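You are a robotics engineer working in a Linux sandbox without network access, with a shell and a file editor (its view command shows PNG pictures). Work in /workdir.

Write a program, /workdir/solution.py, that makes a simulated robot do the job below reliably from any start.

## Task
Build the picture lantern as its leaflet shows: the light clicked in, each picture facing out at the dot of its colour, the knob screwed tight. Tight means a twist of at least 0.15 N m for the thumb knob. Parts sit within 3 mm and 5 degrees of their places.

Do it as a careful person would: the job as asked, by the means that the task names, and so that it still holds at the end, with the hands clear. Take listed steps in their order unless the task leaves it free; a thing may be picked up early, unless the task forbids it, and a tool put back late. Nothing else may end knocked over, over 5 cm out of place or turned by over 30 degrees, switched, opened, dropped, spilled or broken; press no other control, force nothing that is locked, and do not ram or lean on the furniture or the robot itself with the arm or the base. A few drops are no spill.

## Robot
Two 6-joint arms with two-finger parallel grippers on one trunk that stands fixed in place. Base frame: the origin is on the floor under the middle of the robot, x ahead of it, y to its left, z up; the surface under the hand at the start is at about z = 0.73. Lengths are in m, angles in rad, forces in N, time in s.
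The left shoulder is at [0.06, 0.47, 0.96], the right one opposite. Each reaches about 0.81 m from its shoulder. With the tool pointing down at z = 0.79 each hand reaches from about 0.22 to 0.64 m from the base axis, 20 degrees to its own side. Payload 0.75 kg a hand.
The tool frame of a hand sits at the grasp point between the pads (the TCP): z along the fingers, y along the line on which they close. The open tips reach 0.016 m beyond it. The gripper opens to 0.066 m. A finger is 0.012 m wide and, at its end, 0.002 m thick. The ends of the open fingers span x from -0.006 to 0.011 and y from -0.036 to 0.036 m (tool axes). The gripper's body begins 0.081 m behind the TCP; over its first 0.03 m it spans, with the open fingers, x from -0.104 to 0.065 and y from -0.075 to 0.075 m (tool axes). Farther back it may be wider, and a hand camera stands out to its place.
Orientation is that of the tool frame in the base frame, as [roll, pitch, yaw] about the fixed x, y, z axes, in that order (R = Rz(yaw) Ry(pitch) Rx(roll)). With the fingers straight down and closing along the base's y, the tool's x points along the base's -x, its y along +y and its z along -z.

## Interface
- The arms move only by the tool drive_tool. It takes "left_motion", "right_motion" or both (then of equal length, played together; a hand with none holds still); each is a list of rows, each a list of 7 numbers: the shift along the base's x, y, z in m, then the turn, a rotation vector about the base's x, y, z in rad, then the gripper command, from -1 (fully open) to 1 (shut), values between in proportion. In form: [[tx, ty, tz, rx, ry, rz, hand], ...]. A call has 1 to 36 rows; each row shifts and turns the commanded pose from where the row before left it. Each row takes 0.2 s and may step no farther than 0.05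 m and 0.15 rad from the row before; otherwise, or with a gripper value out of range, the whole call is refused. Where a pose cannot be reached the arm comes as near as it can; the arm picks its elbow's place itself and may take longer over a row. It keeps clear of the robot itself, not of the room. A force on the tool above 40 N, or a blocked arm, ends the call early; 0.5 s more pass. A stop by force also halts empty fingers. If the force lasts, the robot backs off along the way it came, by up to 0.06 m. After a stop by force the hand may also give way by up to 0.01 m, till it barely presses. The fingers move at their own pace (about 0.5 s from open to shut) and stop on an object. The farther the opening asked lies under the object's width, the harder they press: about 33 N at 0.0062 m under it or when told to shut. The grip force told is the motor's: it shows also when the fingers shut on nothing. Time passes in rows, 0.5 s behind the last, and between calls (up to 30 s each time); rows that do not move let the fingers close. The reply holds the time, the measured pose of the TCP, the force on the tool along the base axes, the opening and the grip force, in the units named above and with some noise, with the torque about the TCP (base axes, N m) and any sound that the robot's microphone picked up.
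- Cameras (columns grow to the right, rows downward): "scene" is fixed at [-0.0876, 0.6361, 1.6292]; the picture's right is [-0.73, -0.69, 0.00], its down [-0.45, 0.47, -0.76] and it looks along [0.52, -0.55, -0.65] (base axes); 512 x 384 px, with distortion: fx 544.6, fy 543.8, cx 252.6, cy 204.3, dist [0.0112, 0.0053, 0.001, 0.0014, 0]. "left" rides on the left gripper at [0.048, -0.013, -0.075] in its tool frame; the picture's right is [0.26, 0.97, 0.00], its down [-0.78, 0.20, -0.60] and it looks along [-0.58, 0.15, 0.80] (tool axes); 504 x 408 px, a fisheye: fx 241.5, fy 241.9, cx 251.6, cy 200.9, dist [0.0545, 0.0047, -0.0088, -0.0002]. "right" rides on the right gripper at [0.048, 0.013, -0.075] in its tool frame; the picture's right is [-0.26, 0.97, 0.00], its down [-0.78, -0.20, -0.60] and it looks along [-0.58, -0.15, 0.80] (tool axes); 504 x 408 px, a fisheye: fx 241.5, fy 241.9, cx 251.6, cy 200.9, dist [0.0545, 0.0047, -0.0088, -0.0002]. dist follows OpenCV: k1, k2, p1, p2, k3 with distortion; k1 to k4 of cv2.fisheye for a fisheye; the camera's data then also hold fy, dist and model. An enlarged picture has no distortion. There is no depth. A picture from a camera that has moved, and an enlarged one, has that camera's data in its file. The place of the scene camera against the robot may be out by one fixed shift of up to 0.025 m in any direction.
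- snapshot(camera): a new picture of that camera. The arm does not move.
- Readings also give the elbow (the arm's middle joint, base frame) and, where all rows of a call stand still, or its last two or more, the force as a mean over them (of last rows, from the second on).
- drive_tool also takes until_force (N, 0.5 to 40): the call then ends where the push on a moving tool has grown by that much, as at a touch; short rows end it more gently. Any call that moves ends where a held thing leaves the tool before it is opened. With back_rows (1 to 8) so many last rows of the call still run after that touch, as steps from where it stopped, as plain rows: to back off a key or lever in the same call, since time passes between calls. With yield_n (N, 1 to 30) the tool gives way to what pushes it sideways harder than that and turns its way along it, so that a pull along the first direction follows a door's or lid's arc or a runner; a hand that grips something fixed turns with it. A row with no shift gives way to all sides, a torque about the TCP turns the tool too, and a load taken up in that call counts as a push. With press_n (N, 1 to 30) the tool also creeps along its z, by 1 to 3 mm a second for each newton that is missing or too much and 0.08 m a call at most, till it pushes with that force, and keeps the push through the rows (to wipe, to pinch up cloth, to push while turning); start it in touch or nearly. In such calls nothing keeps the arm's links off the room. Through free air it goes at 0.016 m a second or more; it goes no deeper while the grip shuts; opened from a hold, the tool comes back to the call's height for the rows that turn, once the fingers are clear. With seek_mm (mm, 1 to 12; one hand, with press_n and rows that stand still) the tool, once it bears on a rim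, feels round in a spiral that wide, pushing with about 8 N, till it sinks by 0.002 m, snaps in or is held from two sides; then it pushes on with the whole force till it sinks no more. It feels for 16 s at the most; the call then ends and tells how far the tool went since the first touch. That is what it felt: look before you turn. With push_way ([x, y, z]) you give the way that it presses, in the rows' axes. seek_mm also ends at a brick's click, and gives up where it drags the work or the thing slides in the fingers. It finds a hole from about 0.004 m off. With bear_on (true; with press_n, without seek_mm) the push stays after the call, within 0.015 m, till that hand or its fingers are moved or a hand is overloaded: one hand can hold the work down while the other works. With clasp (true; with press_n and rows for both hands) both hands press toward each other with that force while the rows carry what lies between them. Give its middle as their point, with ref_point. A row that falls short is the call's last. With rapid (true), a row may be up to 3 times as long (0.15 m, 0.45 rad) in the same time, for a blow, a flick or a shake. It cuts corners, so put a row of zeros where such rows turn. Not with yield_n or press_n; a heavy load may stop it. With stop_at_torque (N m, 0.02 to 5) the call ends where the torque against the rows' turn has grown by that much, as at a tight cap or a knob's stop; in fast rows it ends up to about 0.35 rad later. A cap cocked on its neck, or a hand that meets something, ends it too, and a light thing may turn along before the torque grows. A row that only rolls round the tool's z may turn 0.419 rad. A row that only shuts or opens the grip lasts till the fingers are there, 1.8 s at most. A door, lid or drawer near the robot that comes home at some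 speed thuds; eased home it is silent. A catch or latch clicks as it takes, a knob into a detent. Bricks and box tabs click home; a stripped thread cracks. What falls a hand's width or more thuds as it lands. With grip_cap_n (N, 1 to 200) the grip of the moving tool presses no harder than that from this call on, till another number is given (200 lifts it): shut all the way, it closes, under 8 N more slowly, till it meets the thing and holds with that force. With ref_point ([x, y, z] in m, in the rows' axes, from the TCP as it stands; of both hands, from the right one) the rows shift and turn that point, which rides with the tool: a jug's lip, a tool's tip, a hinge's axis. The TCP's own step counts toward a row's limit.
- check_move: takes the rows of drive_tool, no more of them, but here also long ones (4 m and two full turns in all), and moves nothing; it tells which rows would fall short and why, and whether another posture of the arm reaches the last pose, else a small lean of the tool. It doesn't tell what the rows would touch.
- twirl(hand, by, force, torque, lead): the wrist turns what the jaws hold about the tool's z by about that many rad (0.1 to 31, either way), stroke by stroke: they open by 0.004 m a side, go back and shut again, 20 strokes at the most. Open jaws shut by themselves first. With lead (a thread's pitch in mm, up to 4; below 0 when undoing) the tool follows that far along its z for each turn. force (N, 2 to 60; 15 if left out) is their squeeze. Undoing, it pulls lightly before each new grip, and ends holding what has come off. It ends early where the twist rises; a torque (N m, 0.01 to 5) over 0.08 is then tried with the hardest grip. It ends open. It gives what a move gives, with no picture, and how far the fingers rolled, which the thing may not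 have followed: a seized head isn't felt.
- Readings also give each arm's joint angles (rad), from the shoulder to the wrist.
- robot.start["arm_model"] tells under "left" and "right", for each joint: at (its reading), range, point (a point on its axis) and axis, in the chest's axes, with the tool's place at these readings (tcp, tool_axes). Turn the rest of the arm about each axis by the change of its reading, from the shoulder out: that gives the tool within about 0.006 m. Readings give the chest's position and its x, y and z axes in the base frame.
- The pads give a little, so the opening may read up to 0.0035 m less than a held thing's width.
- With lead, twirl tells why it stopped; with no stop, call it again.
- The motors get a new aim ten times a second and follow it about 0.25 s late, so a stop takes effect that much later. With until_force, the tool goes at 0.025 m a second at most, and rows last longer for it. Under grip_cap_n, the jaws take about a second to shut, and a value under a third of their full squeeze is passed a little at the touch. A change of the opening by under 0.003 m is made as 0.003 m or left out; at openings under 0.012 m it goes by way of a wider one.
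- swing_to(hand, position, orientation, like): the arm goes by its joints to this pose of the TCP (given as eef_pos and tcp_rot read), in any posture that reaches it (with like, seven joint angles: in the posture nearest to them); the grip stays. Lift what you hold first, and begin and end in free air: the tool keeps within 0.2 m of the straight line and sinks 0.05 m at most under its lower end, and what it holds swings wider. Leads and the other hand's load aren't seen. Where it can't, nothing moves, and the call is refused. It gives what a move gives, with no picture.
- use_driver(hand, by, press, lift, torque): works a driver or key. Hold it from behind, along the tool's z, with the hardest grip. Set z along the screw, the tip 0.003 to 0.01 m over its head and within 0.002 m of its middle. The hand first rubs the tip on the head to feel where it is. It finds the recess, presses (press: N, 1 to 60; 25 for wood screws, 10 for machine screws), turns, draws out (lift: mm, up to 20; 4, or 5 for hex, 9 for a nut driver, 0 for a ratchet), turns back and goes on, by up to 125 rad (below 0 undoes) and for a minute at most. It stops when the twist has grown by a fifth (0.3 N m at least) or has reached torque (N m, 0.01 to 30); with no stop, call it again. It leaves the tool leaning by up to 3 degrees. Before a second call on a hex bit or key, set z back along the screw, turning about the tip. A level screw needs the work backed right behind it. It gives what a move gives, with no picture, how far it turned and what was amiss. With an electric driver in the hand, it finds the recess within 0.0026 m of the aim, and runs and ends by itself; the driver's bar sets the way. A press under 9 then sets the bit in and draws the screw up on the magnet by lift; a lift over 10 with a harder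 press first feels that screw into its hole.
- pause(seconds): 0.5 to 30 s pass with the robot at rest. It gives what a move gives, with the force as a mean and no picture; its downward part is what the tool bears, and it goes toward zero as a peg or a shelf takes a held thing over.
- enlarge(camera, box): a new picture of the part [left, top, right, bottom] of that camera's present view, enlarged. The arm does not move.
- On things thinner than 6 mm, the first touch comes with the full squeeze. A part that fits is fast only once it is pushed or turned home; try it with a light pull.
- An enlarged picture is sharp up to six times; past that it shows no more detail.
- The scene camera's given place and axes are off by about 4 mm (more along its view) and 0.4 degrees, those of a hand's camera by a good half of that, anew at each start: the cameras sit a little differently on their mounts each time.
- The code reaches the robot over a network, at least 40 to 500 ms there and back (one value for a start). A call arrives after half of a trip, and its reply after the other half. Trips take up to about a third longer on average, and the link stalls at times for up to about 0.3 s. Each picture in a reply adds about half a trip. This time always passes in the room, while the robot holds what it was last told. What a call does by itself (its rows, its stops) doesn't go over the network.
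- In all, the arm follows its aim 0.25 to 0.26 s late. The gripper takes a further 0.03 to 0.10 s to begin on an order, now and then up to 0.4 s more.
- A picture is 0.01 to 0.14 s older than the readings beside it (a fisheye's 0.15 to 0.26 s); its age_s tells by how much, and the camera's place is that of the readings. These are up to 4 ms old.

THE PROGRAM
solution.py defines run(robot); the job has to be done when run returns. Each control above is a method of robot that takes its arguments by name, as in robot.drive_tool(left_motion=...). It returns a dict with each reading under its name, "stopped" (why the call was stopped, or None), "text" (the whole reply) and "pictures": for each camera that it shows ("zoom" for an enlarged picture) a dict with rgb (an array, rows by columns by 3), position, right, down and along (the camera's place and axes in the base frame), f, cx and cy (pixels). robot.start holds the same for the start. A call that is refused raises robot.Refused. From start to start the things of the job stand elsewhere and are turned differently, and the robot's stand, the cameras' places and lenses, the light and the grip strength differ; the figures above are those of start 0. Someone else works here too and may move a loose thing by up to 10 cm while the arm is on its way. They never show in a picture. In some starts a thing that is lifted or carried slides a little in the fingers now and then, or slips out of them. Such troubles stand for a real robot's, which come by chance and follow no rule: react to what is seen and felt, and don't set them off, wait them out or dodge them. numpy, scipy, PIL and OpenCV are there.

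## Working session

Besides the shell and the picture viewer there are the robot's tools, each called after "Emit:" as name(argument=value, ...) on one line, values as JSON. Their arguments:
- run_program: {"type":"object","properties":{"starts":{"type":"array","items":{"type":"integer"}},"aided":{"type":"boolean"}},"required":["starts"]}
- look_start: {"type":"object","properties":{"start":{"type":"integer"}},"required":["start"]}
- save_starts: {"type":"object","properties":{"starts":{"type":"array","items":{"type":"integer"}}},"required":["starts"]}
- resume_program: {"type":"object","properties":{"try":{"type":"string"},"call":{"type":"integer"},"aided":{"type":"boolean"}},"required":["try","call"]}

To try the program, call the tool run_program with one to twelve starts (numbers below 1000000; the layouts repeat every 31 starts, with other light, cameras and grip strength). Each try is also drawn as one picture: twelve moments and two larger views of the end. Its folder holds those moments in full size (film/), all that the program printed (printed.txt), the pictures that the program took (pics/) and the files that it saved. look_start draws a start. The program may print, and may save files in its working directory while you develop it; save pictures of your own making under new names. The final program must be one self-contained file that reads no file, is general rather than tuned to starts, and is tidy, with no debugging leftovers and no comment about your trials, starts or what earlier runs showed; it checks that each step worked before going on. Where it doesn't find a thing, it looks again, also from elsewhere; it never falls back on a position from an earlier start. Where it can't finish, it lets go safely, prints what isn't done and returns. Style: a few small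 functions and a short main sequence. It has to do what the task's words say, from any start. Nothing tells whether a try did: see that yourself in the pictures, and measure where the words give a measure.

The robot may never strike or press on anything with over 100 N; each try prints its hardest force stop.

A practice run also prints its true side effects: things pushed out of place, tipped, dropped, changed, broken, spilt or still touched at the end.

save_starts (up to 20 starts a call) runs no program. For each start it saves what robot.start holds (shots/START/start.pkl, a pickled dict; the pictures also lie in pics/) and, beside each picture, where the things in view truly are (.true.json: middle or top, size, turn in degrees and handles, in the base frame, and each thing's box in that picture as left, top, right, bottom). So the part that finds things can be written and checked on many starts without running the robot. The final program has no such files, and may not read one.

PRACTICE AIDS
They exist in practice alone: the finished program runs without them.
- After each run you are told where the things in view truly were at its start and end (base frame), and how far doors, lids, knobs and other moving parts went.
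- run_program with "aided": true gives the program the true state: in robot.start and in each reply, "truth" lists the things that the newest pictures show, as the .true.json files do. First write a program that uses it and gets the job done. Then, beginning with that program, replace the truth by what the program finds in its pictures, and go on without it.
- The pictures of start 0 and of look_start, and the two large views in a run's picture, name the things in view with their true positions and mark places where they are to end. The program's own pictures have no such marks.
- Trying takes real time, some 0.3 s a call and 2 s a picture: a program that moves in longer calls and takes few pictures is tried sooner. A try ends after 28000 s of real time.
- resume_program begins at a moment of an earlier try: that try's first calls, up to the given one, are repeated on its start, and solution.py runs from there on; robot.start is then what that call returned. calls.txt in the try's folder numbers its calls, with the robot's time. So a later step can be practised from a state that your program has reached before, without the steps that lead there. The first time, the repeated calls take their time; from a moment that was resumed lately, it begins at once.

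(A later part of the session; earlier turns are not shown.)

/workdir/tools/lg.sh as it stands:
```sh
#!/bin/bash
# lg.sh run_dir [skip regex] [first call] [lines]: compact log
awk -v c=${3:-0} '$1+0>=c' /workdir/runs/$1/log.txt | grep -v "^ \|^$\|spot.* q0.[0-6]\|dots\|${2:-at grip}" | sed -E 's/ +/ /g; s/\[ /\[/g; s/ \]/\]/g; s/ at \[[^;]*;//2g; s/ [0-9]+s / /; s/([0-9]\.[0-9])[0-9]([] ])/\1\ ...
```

View /workdir/tmp/m.png

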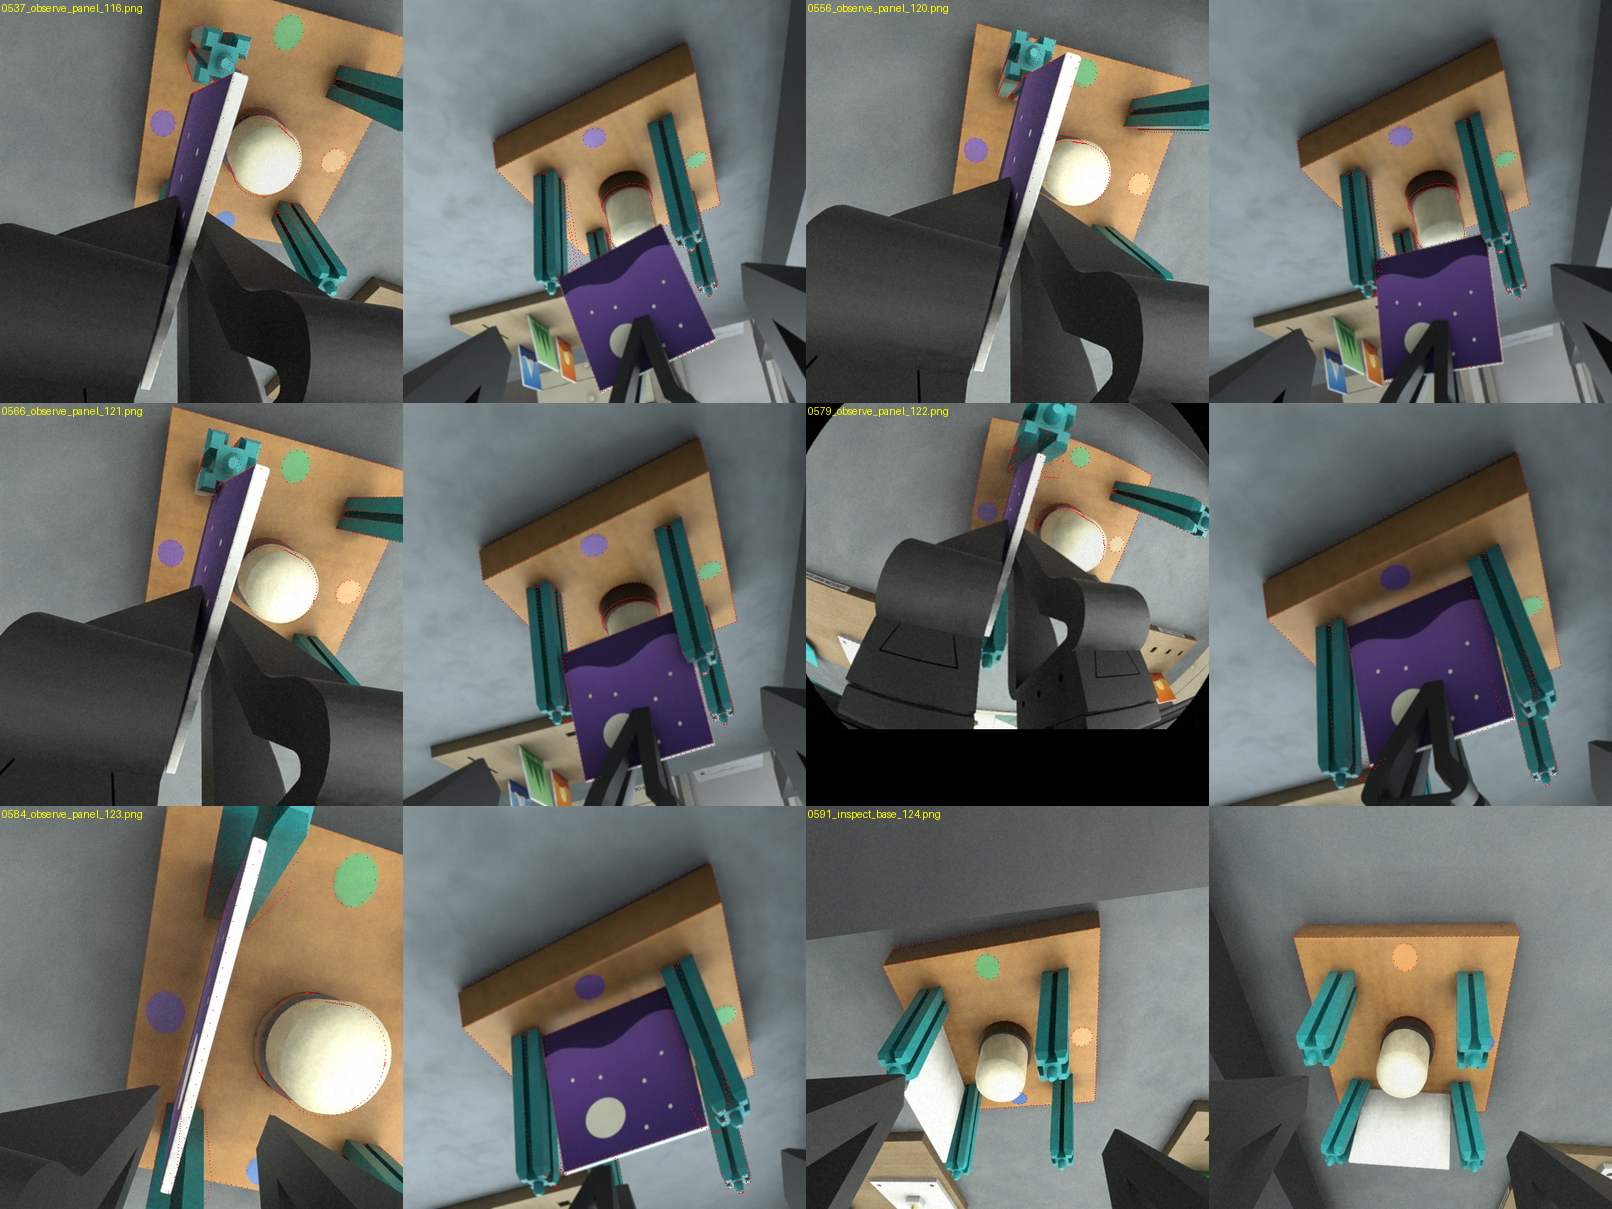

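```bash
cd /workdir; wc -l src/*.py; cat src/h_seat.py
```

```text
   73 src/a_geom.py
   83 src/b_shape.py
  114 src/b_shape2.py
  191 src/c_view.py
  249 src/d_arm.py
  108 src/e_kinds.py
  240 src/f_bench.py
  169 src/g_skills.py
  243 src/h_seat.py
  161 src/h_zknob.py
  140 src/i_steps.py
   70 src/j_main.py
 1841 total


# ---------------------------------------------------------------- seating parts on the base

# height of a seated part's foot over the base's underside, and how far it slides home (mm)
SEATS = {"light": (14, 12), "globe": (39.5, 8), "post": (15, 12), "panel": (26, 90), "plate": (116.3, 8), "roof": (123.3, 28), "knob": (157.3, 9)}
HOVER = 0.025


def depth(thing):
    return SEATS[thing.kind][1] * MM


def seat_pose(kind, side=0):
    at = {"post": (46, 46), "panel": (46, 0)}.get(kind, (0, 0))
    return turned(side * np.pi / 2 * Z) @ pose(np.array([*at, SEATS[kind][0]]) * MM)


def lantern(bench):
    return [bench.base] + [thing for thing in bench.things if thing.carrier is bench.base]


def post_watcher(bench, watcher, mouth, tools, face=None):
    """Bring a hand to where it sees the mouth of a seat, clear of the other hand at these poses and not edge-on to a face."""
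    hands = [Thing("hand", T, shape=hand_shape(40)) for T in tools]
    points = np.r_[mouth + circle(8, 4, sides=6) * MM, bench.base.corners[4:] + MM * Z]
    poses = bench.viewpoints(watcher, (mouth + bench.base.middle) / 2, (0.28, 0.33, 0.39), (0, 0.35, -0.35, 0.7, -0.7, 1, -1), (0.75, 0.55))
    poses = [T for T in poses if bench.gaps(watcher, T, hands).min() > 0.04]
    poses = [T for T in poses if face is None or abs(unit((T @ watcher.mount)[:3, 3] - mouth) @ face) > 0.3] or poses
    if not poses:
        raise Failure("can't watch the seat")
    watcher.open(0.066)
    bench.travel(watcher, bench.clearest(watcher, poses, points, lantern(bench) + hands)[0])
    try:
        refit(bench, watcher, bench.base, 0.02, (0.01, 0.05))
    except Failure:
        bench.inspect(bench.base)
        raise


def whereabouts(bench, arm, thing, view):
    """Where the part should be, and then where it may have slid or swivelled to between the fingers."""
    T, pads = thing.pose, arm.pose @ pose(CONTACT)
    yield T
    swivels = [pads @ turned(angle * Y) @ inv(pads) @ T for angle in np.linspace(-0.5, 0.5, 11)]
    yield from [trial.pose for trial in locate([view], thing, swivels, 0.014, (0.004, 0.05), bench.things)[:2]]


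def observe(bench, arm, thing, mouth):
    """Fit the part and the lantern in the pictures of both hands."""
    base, watcher = bench.base, bench.partner(arm)
    near = arm.picture(np.r_[thing.corners, mouth + circle(50, 0) * MM])
    far = watcher.picture(np.r_[thing.corners, base.corners])
    far.blockers.append(arm.hand)
    start, told, fits = base.pose, far.pose, []
    things = [thing] + [part for part in lantern(bench) if part is not thing]
    for thing.pose in whereabouts(bench, arm, thing, far):
        base.pose, far.pose = start, bench.mismatch @ told
        doubts = {thing: (0.002, 0.03), base: (0.003, 0.02), far: (0.003, 0.01)}
        fit([near, far], things, doubts, (20, 20, 12, 8, 5, 3, 2), bench.things)
        fits.append((thing.quality, base.quality, thing.pose, base.pose, far.pose))
        if thing.quality > 0.75:
            break
    thing.quality, base.quality, thing.pose, base.pose, far.pose = max(fits, key=lambda found: sum(found[:2]))
    bench.mismatch = far.pose @ inv(told)
    note_fit("observe", [near, far], things, bench.things, "mis", (carry(bench.mismatch, mouth) - mouth) * 1e3, [round(f[0], 2) for f in fits])  # DEV
    if thing.quality < 0.45 or base.quality < 0.5:
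        raise Failure("lost sight of the " + thing.kind)


def offset(bench, thing, place):
    """Shift and turn from the seat to the part, in the seat's axes."""
    T = inv(bench.base.pose @ place) @ thing.pose
    return between(np.eye(4), likest(thing.kind, T, np.eye(4)))


def tool_over(bench, thing, place, height=0.0):
    """The tool pose that holds the part this high over a place on the base."""
    return likest(thing.kind, bench.base.pose @ raised(place, height), thing.pose) @ inv(thing.local)


def way_in(bench, arm, place, attempt):
    """The part's pose on the base for each height over the mouth of its seat.

    A panel goes in tilted: one corner finds its groove and leans on it, which lines up the other.
    From one attempt to the next the corners take turns, and the aim shifts a little."""
    def stage(end, height):
        shift = np.interp(height / MM, (-7, -5, 1.5, 2.5), (1, 2, 2, -1.5)) * Y + (0, 0, 1, 1, -1)[attempt] * X
        return raised(place, depth(arm.held) + height) @ pose(end * shift * MM, rot(-end * 5.5 * DEG * X))

    ease = {end: arm.ease(tool_over(bench, arm.held, stage(end, HOVER))) for end in ((1, -1) if arm.held.kind == "panel" else (0,))}
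    ends = sorted(ease, key=ease.get, reverse=True)
    return functools.partial(stage, ends[-1] if attempt % 2 and ease[ends[-1]] > 0.03 else ends[0])


def align(bench, arm, stage, mouth):
    """Bring the part to a pose on the base, till the pictures agree with the readings."""
    thing = arm.held
    for _ in range(3):
        arm.slide(tool_over(bench, thing, stage), point=thing.pose[:3, 3])
        before = offset(bench, thing, stage)
        observe(bench, arm, thing, mouth)
        change = offset(bench, thing, stage) - before
        log("align", offset(bench, thing, stage) * 1e3, "change", change * 1e3)  # DEV
        if norm(change * [1, 1, 0.5, 0.02, 0.02, 0.03]) < 0.0015 and norm(before[:2]) < 0.004:
            return


def descend(bench, arm, place, stage, floor, drop):
    """Inch the part down, through its poses for each height over the mouth; tells whether it got to the floor."""
    thing, heights = arm.held, [1] * 10
    while (height := offset(bench, thing, place)[2] - depth(thing)) > floor:
        log("enter", height * 1e3, offset(bench, thing, stage(height))[[0, 1, 3, 4]] * 1e3)  # DEV
        if height > heights[-10 if height > 0.005 else -4] - 0.0015 or len(heights) > 40 or len(heights) > 10 and arm.load > 7:
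            return False
        heights.append(height)
        arm.inch(tool_over(bench, thing, stage(height)), thing.pose[:3, 3], drop)
    return True


def enter(bench, arm, place, mouth, attempt=0):
    """Line the part up over its seat and inch it into the mouth."""
    stage, panel = way_in(bench, arm, place, attempt), arm.held.kind == "panel"
    align(bench, arm, stage(0.015 if panel else 0.012), mouth)
    descend(bench, arm, place, stage, -0.009 if panel else -0.004, 0.0024)


def in_grooves(bench, panel, place):
    """Whether both lower corners of the panel are in the grooves of the posts."""
    corners = np.outer((1, -1), 0.0405 * Y)
    misses = carry(nudged(np.eye(4), offset(bench, panel, place)), corners) - corners
    log("grooves", misses.ravel() * 1e3)  # DEV
    return (np.abs(misses) < [0.003, 0.0045, depth(panel) - 0.0015]).all()


def glide(bench, arm, place, mouth):
    """Set the panel upright and let it down the grooves, making sure on the way that it runs in both."""
    panel = arm.held
    for floor in (-0.035, 0.0065 - depth(panel)):
        observe(bench, arm, panel, mouth)
        if not in_grooves(bench, panel, place):
            return
        arm.slide(tool_over(bench, panel, place, offset(bench, panel, place)[2] - 0.004), 0.003, point=panel.pose[:3, 3])
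        descend(bench, arm, place, lambda height: raised(place, depth(panel) + height), floor, 0.005)


def sink(bench, arm, place, slack):
    """Lower the part to the bottom of its seat, rubbing it about where it catches."""
    thing, stalls = arm.held, 0
    while (height := offset(bench, thing, place)[2]) > slack and stalls < 3:
        aim = max(-0.002 - 0.002 * stalls, height - (0.007 if height > depth(thing) - 0.014 else 0.012))
        arm.slide(tool_over(bench, thing, place, aim), 0.003, False, thing.pose[:3, 3])
        log("sink", offset(bench, thing, place) * 1e3)  # DEV
        if offset(bench, thing, place)[2] > max(height - 0.0012, slack):
            stalls += 1
            arm.rub(thing.pose[:3, 3], (bench.base.pose @ place)[:3, 3], (1 + 1.5 * stalls) * MM)
            log("rubbed", offset(bench, thing, place) * 1e3)  # DEV


def bring(bench, arm, place):
    """Carry the held part over its seat, with the other hand watching; returns the seat's mouth."""
    thing, target = arm.held, bench.base.pose @ place
    mouth = carry(target, depth(thing) * Z)
    tools = [raised(target, height) @ inv(thing.local) for height in (0, depth(thing) + HOVER)]
    tools += list(alike("knob", tools[0], 12)) if thing.kind == "knob" else []
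    post_watcher(bench, bench.partner(arm), mouth, tools, target[:3, 0] if thing.kind == "panel" else None)
    bench.travel(arm, tools[1])
    refit(bench, arm, thing, 0.006, (0.002, 0.05))
    bench.mismatch = np.eye(4)
    observe(bench, arm, thing, mouth)
    return mouth


def seat(bench, arm, place, slack):
    """Put the held part into its seat, till at most the slack is left, and let go."""
    thing, mouth = arm.held, bring(bench, arm, place)
    for attempt in range(5):
        enter(bench, arm, place, mouth, attempt)
        if thing.kind == "panel":
            glide(bench, arm, place, mouth)
        else:
            sink(bench, arm, place, slack - 0.001)
        observe(bench, arm, thing, mouth)
        height = offset(bench, thing, place)[2]
        log("seated?", offset(bench, thing, place) * 1e3)  # DEV
        if height < slack or thing.kind == "panel" and height < 0.012 and in_grooves(bench, thing, place):
            let_go(arm, thing.kind)
            return confirm(bench, arm, thing, place, slack)
        arm.slide(raised(arm.pose, depth(thing) + HOVER - height), 0.004)
    raise Failure("the " + thing.kind + " doesn't go in")


def sits(bench, thing, place, slack):
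    """Whether the part is at its place; of a panel, only the upper edge tells."""
    miss = offset(bench, thing, place)
    log("released", miss * 1e3)  # DEV
    if thing.kind == "panel":
        return miss[2] < 0.004 and abs(miss[0] + 0.088 * miss[4]) < 0.005 and abs(miss[5]) < 0.08
    return miss[2] < slack + 0.0005 and norm(miss[:2]) < 0.003 and norm(miss[3:]) < 0.08 + 0.04 * (thing.shape.radius < 0.04)


def confirm(bench, arm, thing, place, slack):
    """Check that a part sits in its seat, and count it to the lantern from then on."""
    thing.attach(None)
    for _ in range(2):
        thing.pose = likest(thing.kind, bench.base.pose @ place, thing.pose)
        observe(bench, arm, thing, thing.middle)
        if sits(bench, thing, place, slack):
            thing.carrier, thing.local = bench.base, place
            return
    raise Failure("the " + thing.kind + " doesn't sit right")


def fetch(bench, thing, place, most_lean):
    """Take the part in a grip that suits its seat; returns the arm, with the seat as turned for that grip."""
    for _ in range(4):
        if holder := [arm for arm in bench.arms if arm.held is thing]:
            return holder[0], thing.seat
        if thing.carrier is None:
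            bench.inspect(thing)
        seats = place[None] if thing.kind == "panel" else alike(thing.kind, place, 24)
        wishes = bench.base.pose @ seats, depth(thing) + HOVER, most_lean
        if choice := plan(bench, thing, *wishes):
            thing.seat = inv(bench.base.pose) @ choice[2]
            pick(bench, choice[0], thing, choice[1])
            return choice[0], thing.seat
        set_aside(bench, thing, *wishes)
    raise Failure("can't get a good grip on the " + thing.kind)


def poke(bench, arm, point):
    """Set the shut fingertips on a point from above."""
    others = bench.obstacles()
    poses = [pose(point + 0.016 * Z, pointing(bearing(point - arm.shoulder) + turn, lean) @ rot(roll * Z))
             for lean in (0, 0.3, 0.6) for turn in (0, 0.6, -0.6) for roll in (0, 0.8, -0.8, 1.6, -1.6)]
    poses = [raised(T, -0.016) @ pose(-np.array([0.002, 0, 0.016])) for T in poses]
    arm.open(0)
    T = next((T for T in poses if arm.ease(T) > 0.05 and bench.gaps(arm, raised(T, 0.008), others).min() > 0.006), None)
    if T is None:
        raise Failure("can't reach in to press")
    bench.travel(arm, raised(T, 0.03))
    arm.settle(raised(T, 0.008), 0.002)
    arm.slide(raised(T, -0.002), 0.003, learn=False)
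```

```bash
cd /workdir; cat src/i_steps.py src/j_main.py
```

```text
# ---------------------------------------------------------------- the steps of the job

RACK_NEAR = np.array([0.51, 0.34])


def survey_base(bench):
    """Find the rack and the base, and calibrate both arms."""
    bench.things = []
    for arm in bench.arms:
        bench.travel(arm, pose([0.34, 0.5 * arm.shoulder[1], 0.95], pointing(0, -0.1)))
        fit_mount(arm)
    bench.rack, bench.base = bench.find(["kit", "base"])
    if not calibrate(bench, bench.base):
        raise Failure("the views of the base don't agree")


def survey_parts(bench):
    """Find all other parts, and tell the panels apart by their colours."""
    rack = bench.rack
    bench.things = [bench.base, rack] + [Thing(kind, T, rack) for kind, T in IN_RACK]
    rack.kind, rack.shape = "rack", SHAPES["rack"]
    views, panels = survey_rack(bench), bench.all("panel")
    face = np.array(list(itertools.product([2], range(-32, 33, 4), range(16, 82, 4)))) * MM
    bench.panels = dict(zip(colour_names([shade(views, carry(panel.pose, face), bench.things) for panel in panels]), panels))
    *_, tray = bench.find(["roof", "plate", "light", "globe", "knob", "tray"], [(0.57, -0.33, 0.75), (0.38, -0.14, 0.75)])
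    with contextlib.suppress(Failure):
        bench.inspect(tray)
    tray.pose = resting("tray", tray.middle, 0, 0, bearing(tray.pose[:3, 0]))
    bench.rack_home = rack.pose


def survey_rack(bench):
    """Find the rack's pose anew, and what still stands in it. Returns the pictures."""
    rack = bench.rack
    parts = [thing for thing in bench.things if thing.carrier is rack]
    kit = Thing("kit", rack.pose, shape=functools.reduce(lambda shape, part: shape.add(part.shape, part.local), parts, Shape().add(rack.shape)))
    things, bench.things = bench.things, [thing for thing in bench.things if thing not in (rack, *parts)] + [kit]
    try:
        views = bench.inspect(kit)
    finally:
        rack.pose, bench.things = kit.pose, things
    log("rack parts", [round(quality(views, part, things), 2) for part in parts])  # DEV
    for part in parts:
        if quality(views, part, things) < 0.25:
            part.attach(None)
    return views


def fetch_base(bench):
    """Slide the base to where both arms reach it from above, clearing the way first."""
    base = bench.base
    bench.inspect(base)
    start = base.pose[:3, 3]
    corner, end = np.array([min(start[0], 0.38), *start[1:]]), np.array([*WORKPLACE[:2], start[2]])
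    bench.reserved = np.r_[np.linspace(start, corner, 4), [end]]
    for thing in [thing for thing in bench.things if thing.kind in ("globe", "knob", "light")]:
        distances = norm((thing.middle - bench.reserved)[:, :2], axis=1)
        if distances.min() < 0.14 or distances[-1] < 0.17:
            bench.inspect(thing)
            set_aside(bench, thing)
    haul(bench, base, base, [pose(point, base.pose[:3, :3]) for point in bench.reserved[1:]])
    bench.reserved = [WORKPLACE]
    bench.inspect(base)


def fit_light(bench):
    """Seat the light and press on it, harder and harder, till it clicks in."""
    light, = bench.all("light")
    arm, place = fetch(bench, light, seat_pose("light"), 30)
    seat(bench, arm, place, 0.009)
    top = carry(light.pose, 0.033 * Z)
    poke(bench, arm, top)
    with contextlib.suppress(Failure):
        for force in range(4, 30, 3):
            arm.press(top, force)
            log("press", force, (carry(arm.pose, [0.002, 0, 0.016]) - top) * 1e3, clicked(arm))  # DEV
            if clicked(arm):
                break
    slack = 0.005 if clicked(arm) else 0.002
    arm.slide(raised(arm.pose, 0.04), learn=False)
    arm.open(0.066)
    confirm(bench, arm, light, place, slack)


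def clicked(arm):
    return "snap" in arm.reply["text"] or "click" in arm.reply["text"]


def fit_part(bench, kind, side=0, most_lean=180):
    """Seat the next part of this kind; one that has left the rack comes first."""
    part = min((part for part in bench.all(kind) if part.carrier is not bench.base), key=lambda part: part.carrier is bench.rack)
    seat(bench, *fetch(bench, part, seat_pose(kind, side), most_lean), 0.0025)


def pull_rack(bench):
    """Slide the rack, by a post, to where the far panels can be gripped from above."""
    rack = bench.rack
    if norm(rack.pose[:2, 3] - RACK_NEAR) > 0.02:
        haul(bench, rack, [post for post in bench.all("post") if post.carrier is rack][-2], [pose([*RACK_NEAR, rack.pose[2, 3]], rack.pose[:3, :3])])
        survey_rack(bench)


def return_rack(bench):
    """Slide the rack back, by the last panel."""
    rack = bench.rack
    goal = nudged(bench.rack_home, np.r_[0.02 * unit(rack.middle - bench.rack_home[:3, 3]) * [1, 1, 0], 0, 0, 0])
    for last in [thing for thing in bench.things if thing.carrier is rack][:1]:
        haul(bench, rack, last, [pose([*goal[:2, 3], rack.pose[2, 3]], rack.pose[:3, :3])])
        survey_rack(bench)
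    if norm((rack.pose - bench.rack_home)[:2, 3]) > 0.04:
        raise Failure("the rack isn't back in its place")


def fit_panel(bench, colours):
    """Slide in the farthest of these panels that is left, its picture facing the dot of its colour."""
    colour = max((colour for colour in colours if bench.panels[colour].carrier is not bench.base),
                 key=lambda colour: (bench.panels[colour].carrier is not bench.rack, bench.panels[colour].middle[0]))
    panel = bench.panels[colour]
    if not any(arm.held for arm in bench.arms):
        views = bench.inspect(bench.base)
        dots = [carry(bench.base.pose @ turned(side * np.pi / 2 * Z), circle(4, 26, (63, 0)) * MM) for side in range(4)]
        bench.dots = colour_names([shade(views, dot, bench.things) for dot in dots])
        log("dots", bench.dots, [shade(views, dot, bench.things) for dot in dots])  # DEV
    arm, place = fetch(bench, panel, seat_pose("panel", bench.dots.index(colour)), 40)
    seat(bench, arm, place, 0.0025)


def fit_knob(bench):
    """Set the knob on the stud and screw it tight."""
    (knob,), (roof,) = bench.all("knob"), bench.all("roof")
    if roof.carrier is not bench.base and knob.carrier is roof:
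        reseat(bench, knob, roof)
    if knob.carrier is not roof:
        start_knob(bench, knob, roof)
    attend(bench, knob, roof)
    if not any(stroke(bench, knob, roof) < 0.0013 and tighten(bench, knob, roof) for _ in range(16)):
        raise Failure("the knob doesn't get tight")
    straighten(bench, knob, roof)


# ---------------------------------------------------------------- the job

def lift_hands(bench):
    """Lift both hands clear, and forget a part that has left the fingers."""
    for arm in bench.arms:
        with contextlib.suppress(Failure):
            if arm.held and not holds(arm, arm.held.kind):
                arm.held.attach(None)
                arm.held = None
            if not arm.held:
                arm.open(min(arm.width + 0.012, 0.066))
            arm.slide(raised(arm.pose, np.clip(0.97 - arm.pose[2, 3], 0, 0.12)), learn=False)


def insist(bench, step):
    """Do a step; after a mishap, clear up, look at the rack again and try anew. Tells whether it worked."""
    for attempt in range(5):
        bench.margin = 0.004 if attempt < 2 else 0
        try:
            if attempt and bench.panels and not any(arm.held for arm in bench.arms) and any(part.carrier is bench.rack for part in bench.things):
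                survey_rack(bench)
            step(bench)
            return True
        except Exception as trouble:
            print("trouble:", trouble)
            log("RETRY", repr(trouble), "" if isinstance(trouble, Failure) else __import__("traceback").format_exc())  # DEV
            lift_hands(bench)
    return False


def withdraw(bench):
    """Lay down whatever is still held, and take both hands away."""
    for arm in bench.arms:
        with contextlib.suppress(Failure):
            if thing := arm.held:
                spot = free_spots(bench, thing)[0]
                put(bench, arm, nudged(thing.pose, np.r_[(spot - thing.middle)[:2], TABLE - thing.corners[:, 2].min(), 0, 0, 0]))
            arm.open(0.066)
            bench.travel(arm, arm.home)


STEPS = [
    ("finding the base", survey_base),
    ("finding the parts", survey_parts),
    ("base", fetch_base),
    ("light", fit_light),
    ("globe", functools.partial(fit_part, kind="globe", most_lean=30)),
    ("drawing the rack near", pull_rack),
    *[(f"post {side + 1}", functools.partial(fit_part, kind="post", side=side)) for side in range(4)],
    *[(f"panel {number}", functools.partial(fit_panel, colours=("purple", "green"))) for number in (1, 2)],
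    ("panel 3", functools.partial(fit_panel, colours=("orange", "blue"))),
    ("putting the rack back", return_rack),
    ("panel 4", functools.partial(fit_panel, colours=("orange", "blue"))),
    ("ceiling plate", functools.partial(fit_part, kind="plate")),
    ("roof", functools.partial(fit_part, kind="roof")),
    ("knob", fit_knob),
]


def run(robot):
    bench, undone = Bench(robot), []
    for index, (name, step) in enumerate(STEPS):
        if not insist(bench, step):
            undone += [name] if step is return_rack else [later for later, _ in STEPS[index:]]
            if step is not return_rack:
                break
    withdraw(bench)
    print("not done: " + ", ".join(undone) if undone else "the lantern is built")
```

```bash
cd /workdir; bash tools/lg.sh 045_start44 'xxxx' 480 110 | cut -c1-190
```

```text
480 obs post q0.8 at [342.8 -9.8 746.8] tilt 0.2 yaw -86.4; base q0.9 post q0.9 post q0.7 post q0.8 mis [-2.7 1.3 2.5] [(0.89)]
480 released [0.4 -0. -0.2 -1.9 -6.6 5.3]
480 CHECKPOINT post3 480
487 inspect [484, 487] base q0.9 at [293.7 33.5 729.4] tilt 0.1 yaw 3.2;
487 plan panel left 0.446 tilt 0.446
493 refit [493] panel q0.8 at [581.5 260.3 734.8] tilt 0.2 yaw 173.9; [3.9 0.4 -1.0 -1.2 -7.7 -2.5]
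495 refit [495] panel q0.9 at [581.6 260.6 735.1] tilt 0.1 yaw 174.0; [0.0 0.2 0.2 3.1 1.3 1.1]
502 at grip [0.5 -0.0 1.2 3.0 0.1 -2.3]
503 shut 1.9 32.5 [0.3 -0.6 1.7 5.8 -2.3 1.7]
506 refit [506] panel q0.9 at [584. 260.3 776.4] tilt 0.7 yaw 175.2; [1.5 -0.7 0.8 -3.8 -8.8 13.2]
508 refit [508] base q0.9 at [293.9 32. 729.2] tilt 0.5 yaw 3.2; [0.2 -1.5 -1.0 9.1 -1.8 -0.9]
511 refit [511] panel q0.9 at [300.3 -10.4 871.3] tilt 0.3 yaw -85.8; [-0.2 0.1 0.2 -0.2 1.1 10.1]
513 obs panel q0.9 at [300.3 -10.3 871.] tilt 0.4 yaw -85.7; base q0.9 post q0.9 post q0.7 post q0.7 post q0.8 mis [-0.1 1.2 3.7] [(0.95)]
516 obs panel q0.9 at [293.8 -15.2 861.9] tilt 5.0 yaw -86.8; base q0.9 post q0.9 post q0.8 post q0.8 post q0.8 mis [0.2 1.5 3.5] [(0.94)]
516 align [0.9 -3.7 0.9 -5.4 -1.1 -0.7] change [-0.0 -0.1 0.2 -1.1 -3. 2.5]
516 enter 15.599 [0.9 -3.7 -5.4 -1.1]
517 enter 14.664 [0.0 -0.0 8.5 1.6]
518 enter 12.858 [0.9 0.3 10.5 -2.0]
519 enter 10.089 [0.1 -0.2 8.5 -1.1]
520 enter 8.593 [0.2 -0.1 10.5 -2.2]
521 enter 7.595 [-0.6 -0.2 8.5 -1.1]
522 enter 7.585 [-0.1 -0.2 8.5 -2.1]
523 enter 5.977 [0.9 0.1 10.5 -7.1]
524 enter 3.264 [0.4 -0.4 9.4 -5.2]
525 enter 0.575 [-0.2 3.0 9.4 -4.3]
526 enter -1.924 [-0.8 2.6 9.3 -4.3]
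527 enter -4.125 [0.1 0.7 3.3 -9.3]
528 enter -4.047 [1.5 1.0 3.4 -14.7]
529 enter -4.138 [0.7 0.7 3.5 -10.8]
530 enter -4.253 [1.3 0.6 4.4 -11.9]
531 enter -4.469 [1.7 0.6 6.2 -18.0]
533 obs panel q0.9 at [294.7 -15.8 840.2] tilt 5.8 yaw -85.8; base q0.9 post q0.8 post q0.7 post q0.8 post q0.8 mis [0.5 2.7 2.8] [(0.95)]
533 grooves [-0.9 -0.1 88.3 0.9 0.1 81.2]
534 enter -6.299 [5.2 -2.1 7.0 -16.4]
535 enter -9.431 [4.4 -0.1 5.0 -14.3]
537 obs panel q0.8 at [304.6 -20.6 840.3] tilt 10.6 yaw -88.7; base q0.9 post q0.8 post q0.8 post q0.8 post q0.5 mis [0.9 3.2 4.8] [(0.37), (0.88)]
537 grooves [8.6 7.4 91. 6.3 8.9 75.7]
539 obs panel q0.9 at [305.5 -20.5 836.8] tilt 10.9 yaw -89.1; base q0.9 post q0.8 post q0.8 post q0.8 post q0.4 mis [1.3 0.1 10.3] [(0.62), (0.91)]
539 seated? [3.4 8.9 73.6 188.7 9.6 -36.1]
543 obs panel q0.9 at [297.7 -16.7 872.6] tilt 5.0 yaw -85.6; base q0.9 post q0.8 post q0.8 post q0.8 post q0.8 mis [1.1 2.9 5.4] [(0.94)]
543 align [2.2 1.8 10.1 12. -14.4 22.3] change [2.3 0.0 8.9 4.8 -10.8 18.4]
546 obs panel q0.9 at [294.9 -13.2 859.9] tilt 5.8 yaw -86.8; base q0.9 post q0.8 post q0.8 post q0.8 post q0.8 mis [1.4 2.8 5.4] [(0.93)]
546 align [-1.5 0.2 -2.8 -3.7 3.3 4.5] change [-0.0 -0.1 -0.6 0.6 -0.4 5.4]
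546 enter 12.174 [-1.5 -0.0 -3.7 3.3]
547 enter 10.757 [-0.8 0. -3.7 1.4]
548 enter 4.761 [-0.0 -1.2 -9. -1.3]
549 enter 4.523 [0.5 -1.0 -9.1 -4.0]
550 enter 1.463 [-1.1 -3.4 -5.9 2.4]
551 enter -1.505 [-0.2 -2.0 1.0 -0.1]
552 enter -4.428 [0.0 -0.3 6.0 -0.3]
553 enter -6.829 [0.3 0.8 6. -2.2]
556 obs panel q0.8 at [297.4 -13.4 835.1] tilt 5.5 yaw -86.9; base q0.9 post q0.7 post q0.8 post q0.8 post q0.6 mis [1.4 3.6 5.1] [(0.89)]
556 grooves [-0.4 0.6 73.3 -0.4 1.0 80.9]
557 enter -10.677 [2.5 -1.7 0.2 -4.2]
558 enter -15.664 [1.4 -1. 5.6 -3.7]
559 enter -20.739 [0.2 -1.3 5.7 -1.9]
560 enter -22.651 [0.6 -0.5 10.5 -5.8]
561 enter -27.4 [-0.3 -0.8 10.4 -3.9]
562 enter -29.3 [0.1 0.6 16.2 -8.]
563 enter -31.073 [1.6 1.2 20.0 -13.0]
566 obs panel q0.8 at [296.6 -14. 810.6] tilt 1.1 yaw -87.5; base q0.9 post q0.0 post q0.8 post q0.8 post q0.5 mis [1.2 4.0 4.8] [(0.81)]
566 grooves [0.4 0.2 53.2 -0.5 0.2 52.1]
567 enter -45.996 [-1.4 0.5 -2.0 9.2]
568 enter -48.373 [1.1 0.3 -7.0 1.4]
569 enter -53.466 [1.2 -0.0 -9.0 -0.6]
570 enter -58.613 [-0.2 -0.1 -9.1 2.2]
571 enter -63.502 [0.0 -0.2 -9.3 4.1]
572 enter -66.424 [0.7 -0.5 -9.4 1.1]
573 enter -72.492 [-0.1 -1.1 -11.5 1.1]
574 enter -78.182 [0.0 -1.5 -11.7 2.0]
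575 enter -81.572 [0.3 -1.5 -6.6 6.0]
576 enter -82.669 [1.2 -1.4 -4.7 1.9]
579 obs panel q0.8 at [294.8 -16.6 762.2] tilt 0.6 yaw -88.5; base q0.9 post q0.0 post q0.7 post q0.3 post q0.4 mis [1.4 3.3 4.4] [(0.81)]
579 seated? [1.5 -1.7 5.2 -4.4 7.2 -28.4]
579 grooves [2.7 -1.7 5.0 0.4 -1.7 5.4]
584 obs panel q0.7 at [296.4 -13.8 759.5] tilt 1.6 yaw -87.0; base q0.9 post q0.5 post q0.6 post q0.4 post q0.4 mis [1.1 3. 3.9] [(0.75)]
584 released [-0.8 0.1 3.0 -24.6 18.8 -0.5]
584 CHECKPOINT panel0 584
591 inspect [588, 591] base q0.9 at [293.9 33.4 729.3] tilt 0.2 yaw 3.2;
591 plan panel left 0.446 tilt 0.446
597 refit [597] panel q0.9 at [508.8 268.8 736.7] tilt 4.5 yaw 173.5; [3.3 1.5 0.2 -12.2 -84.8 -9.0]
599 refit [599] panel q0.9 at [508.5 268.7 735.3] tilt 4.6 yaw 174.1; [-0.3 -0.1 -1.3 7.5 -1.6 9.6]
601 at grip [0.0 -0.7 -0.2 -0.7 -1.1 -5.2]
602 shut 1.8 33.3 [-0.0 -0.1 -0.8 4.4 0.0 3.7]
605 refit [605] panel q0.9 at [508.4 269.5 775.5] tilt 4.5 yaw 174.1; [0.1 -0.0 0.4 -0.0 2.7 -0.0]
608 refit [608] base q0.8 at [293.6 31.6 728.9] tilt 0.5 yaw 3.3; [-0.3 -1.7 -1.4 10.5 3.6 2.3]
611 refit [611] panel q0.9 at [250.8 33.3 871.6] tilt 0.8 yaw -175.7; [1.2 -0.1 0.7 -4.3 -11.4 15.1]
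613 obs panel q0.9 at [250.8 32.8 870.4] tilt 1.0 yaw -176.7; base q0.9 post q0.8 post q0.6 post q0.4 post q0.5 panel q0.5 mis [1.8 2.8 1.3] [(0.94)]
616 obs panel q0.9 at [248.8 29.2 862.6] tilt 5.5 yaw -176.8; base q0.9 post q0.8 post q0.7 post q0.4 post q0.5 panel q0.5 mis [2.2 3.0 0.8] [(0.96)]
616 align [0.2 0.4 1.6 3.1 1.4 2.1] change [0.1 0.2 0.8 2.3 -0.6 -0.6]
616 enter 16.671 [0.2 0.2 3.1 1.4]
617 enter 15.384 [0.4 0.1 6.0 1.4]
618 enter 14.882 [0.1 0.2 7.9 2.2]
619 enter 12.982 [0.3 -0. 7.9 2.1]
620 enter 12.1 [-0.2 0.8 12.9 4.2]
621 enter 9.902 [-0.2 0.4 12.8 4.2]
622 enter 8.209 [0.0 -0.3 12.9 4.1]
623 enter 7.726 [-0.2 0.4 16.9 6.4]
624 enter 5.734 [-0.3 0.2 17.8 6.3]
625 enter 5.562 [-0.5 0.9 21.8 7.3]
626 enter 2.458 [0.1 0.2 21.9 6.2]
627 enter 0.953 [0.1 3.5 21.8 8.2]
628 enter -1.775 [0.9 0.6 9.9 1.0]
629 enter -3.064 [0.8 1.1 10.0 1.1]
630 enter -5.216 [-1. 0.2 9.8 10.2]
631 enter -8.748 [0.7 -1.0 8.1 3.5]
634 obs panel q0.9 at [246.2 33.9 834.5] tilt 5.3 yaw -177.8; base q0.9 post q0.8 post q0.3 post q0.4 post q0.4 panel q0.3 mis [2.5 2.7 0.3] [(0.91)]
634 grooves [1.6 -3.1 82.9 0.4 -2.7 75.4]
635 enter -13.532 [-1.5 2.7 12.3 5.9]
636 enter -15.133 [-1.3 3.1 11.3 5.8]
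```

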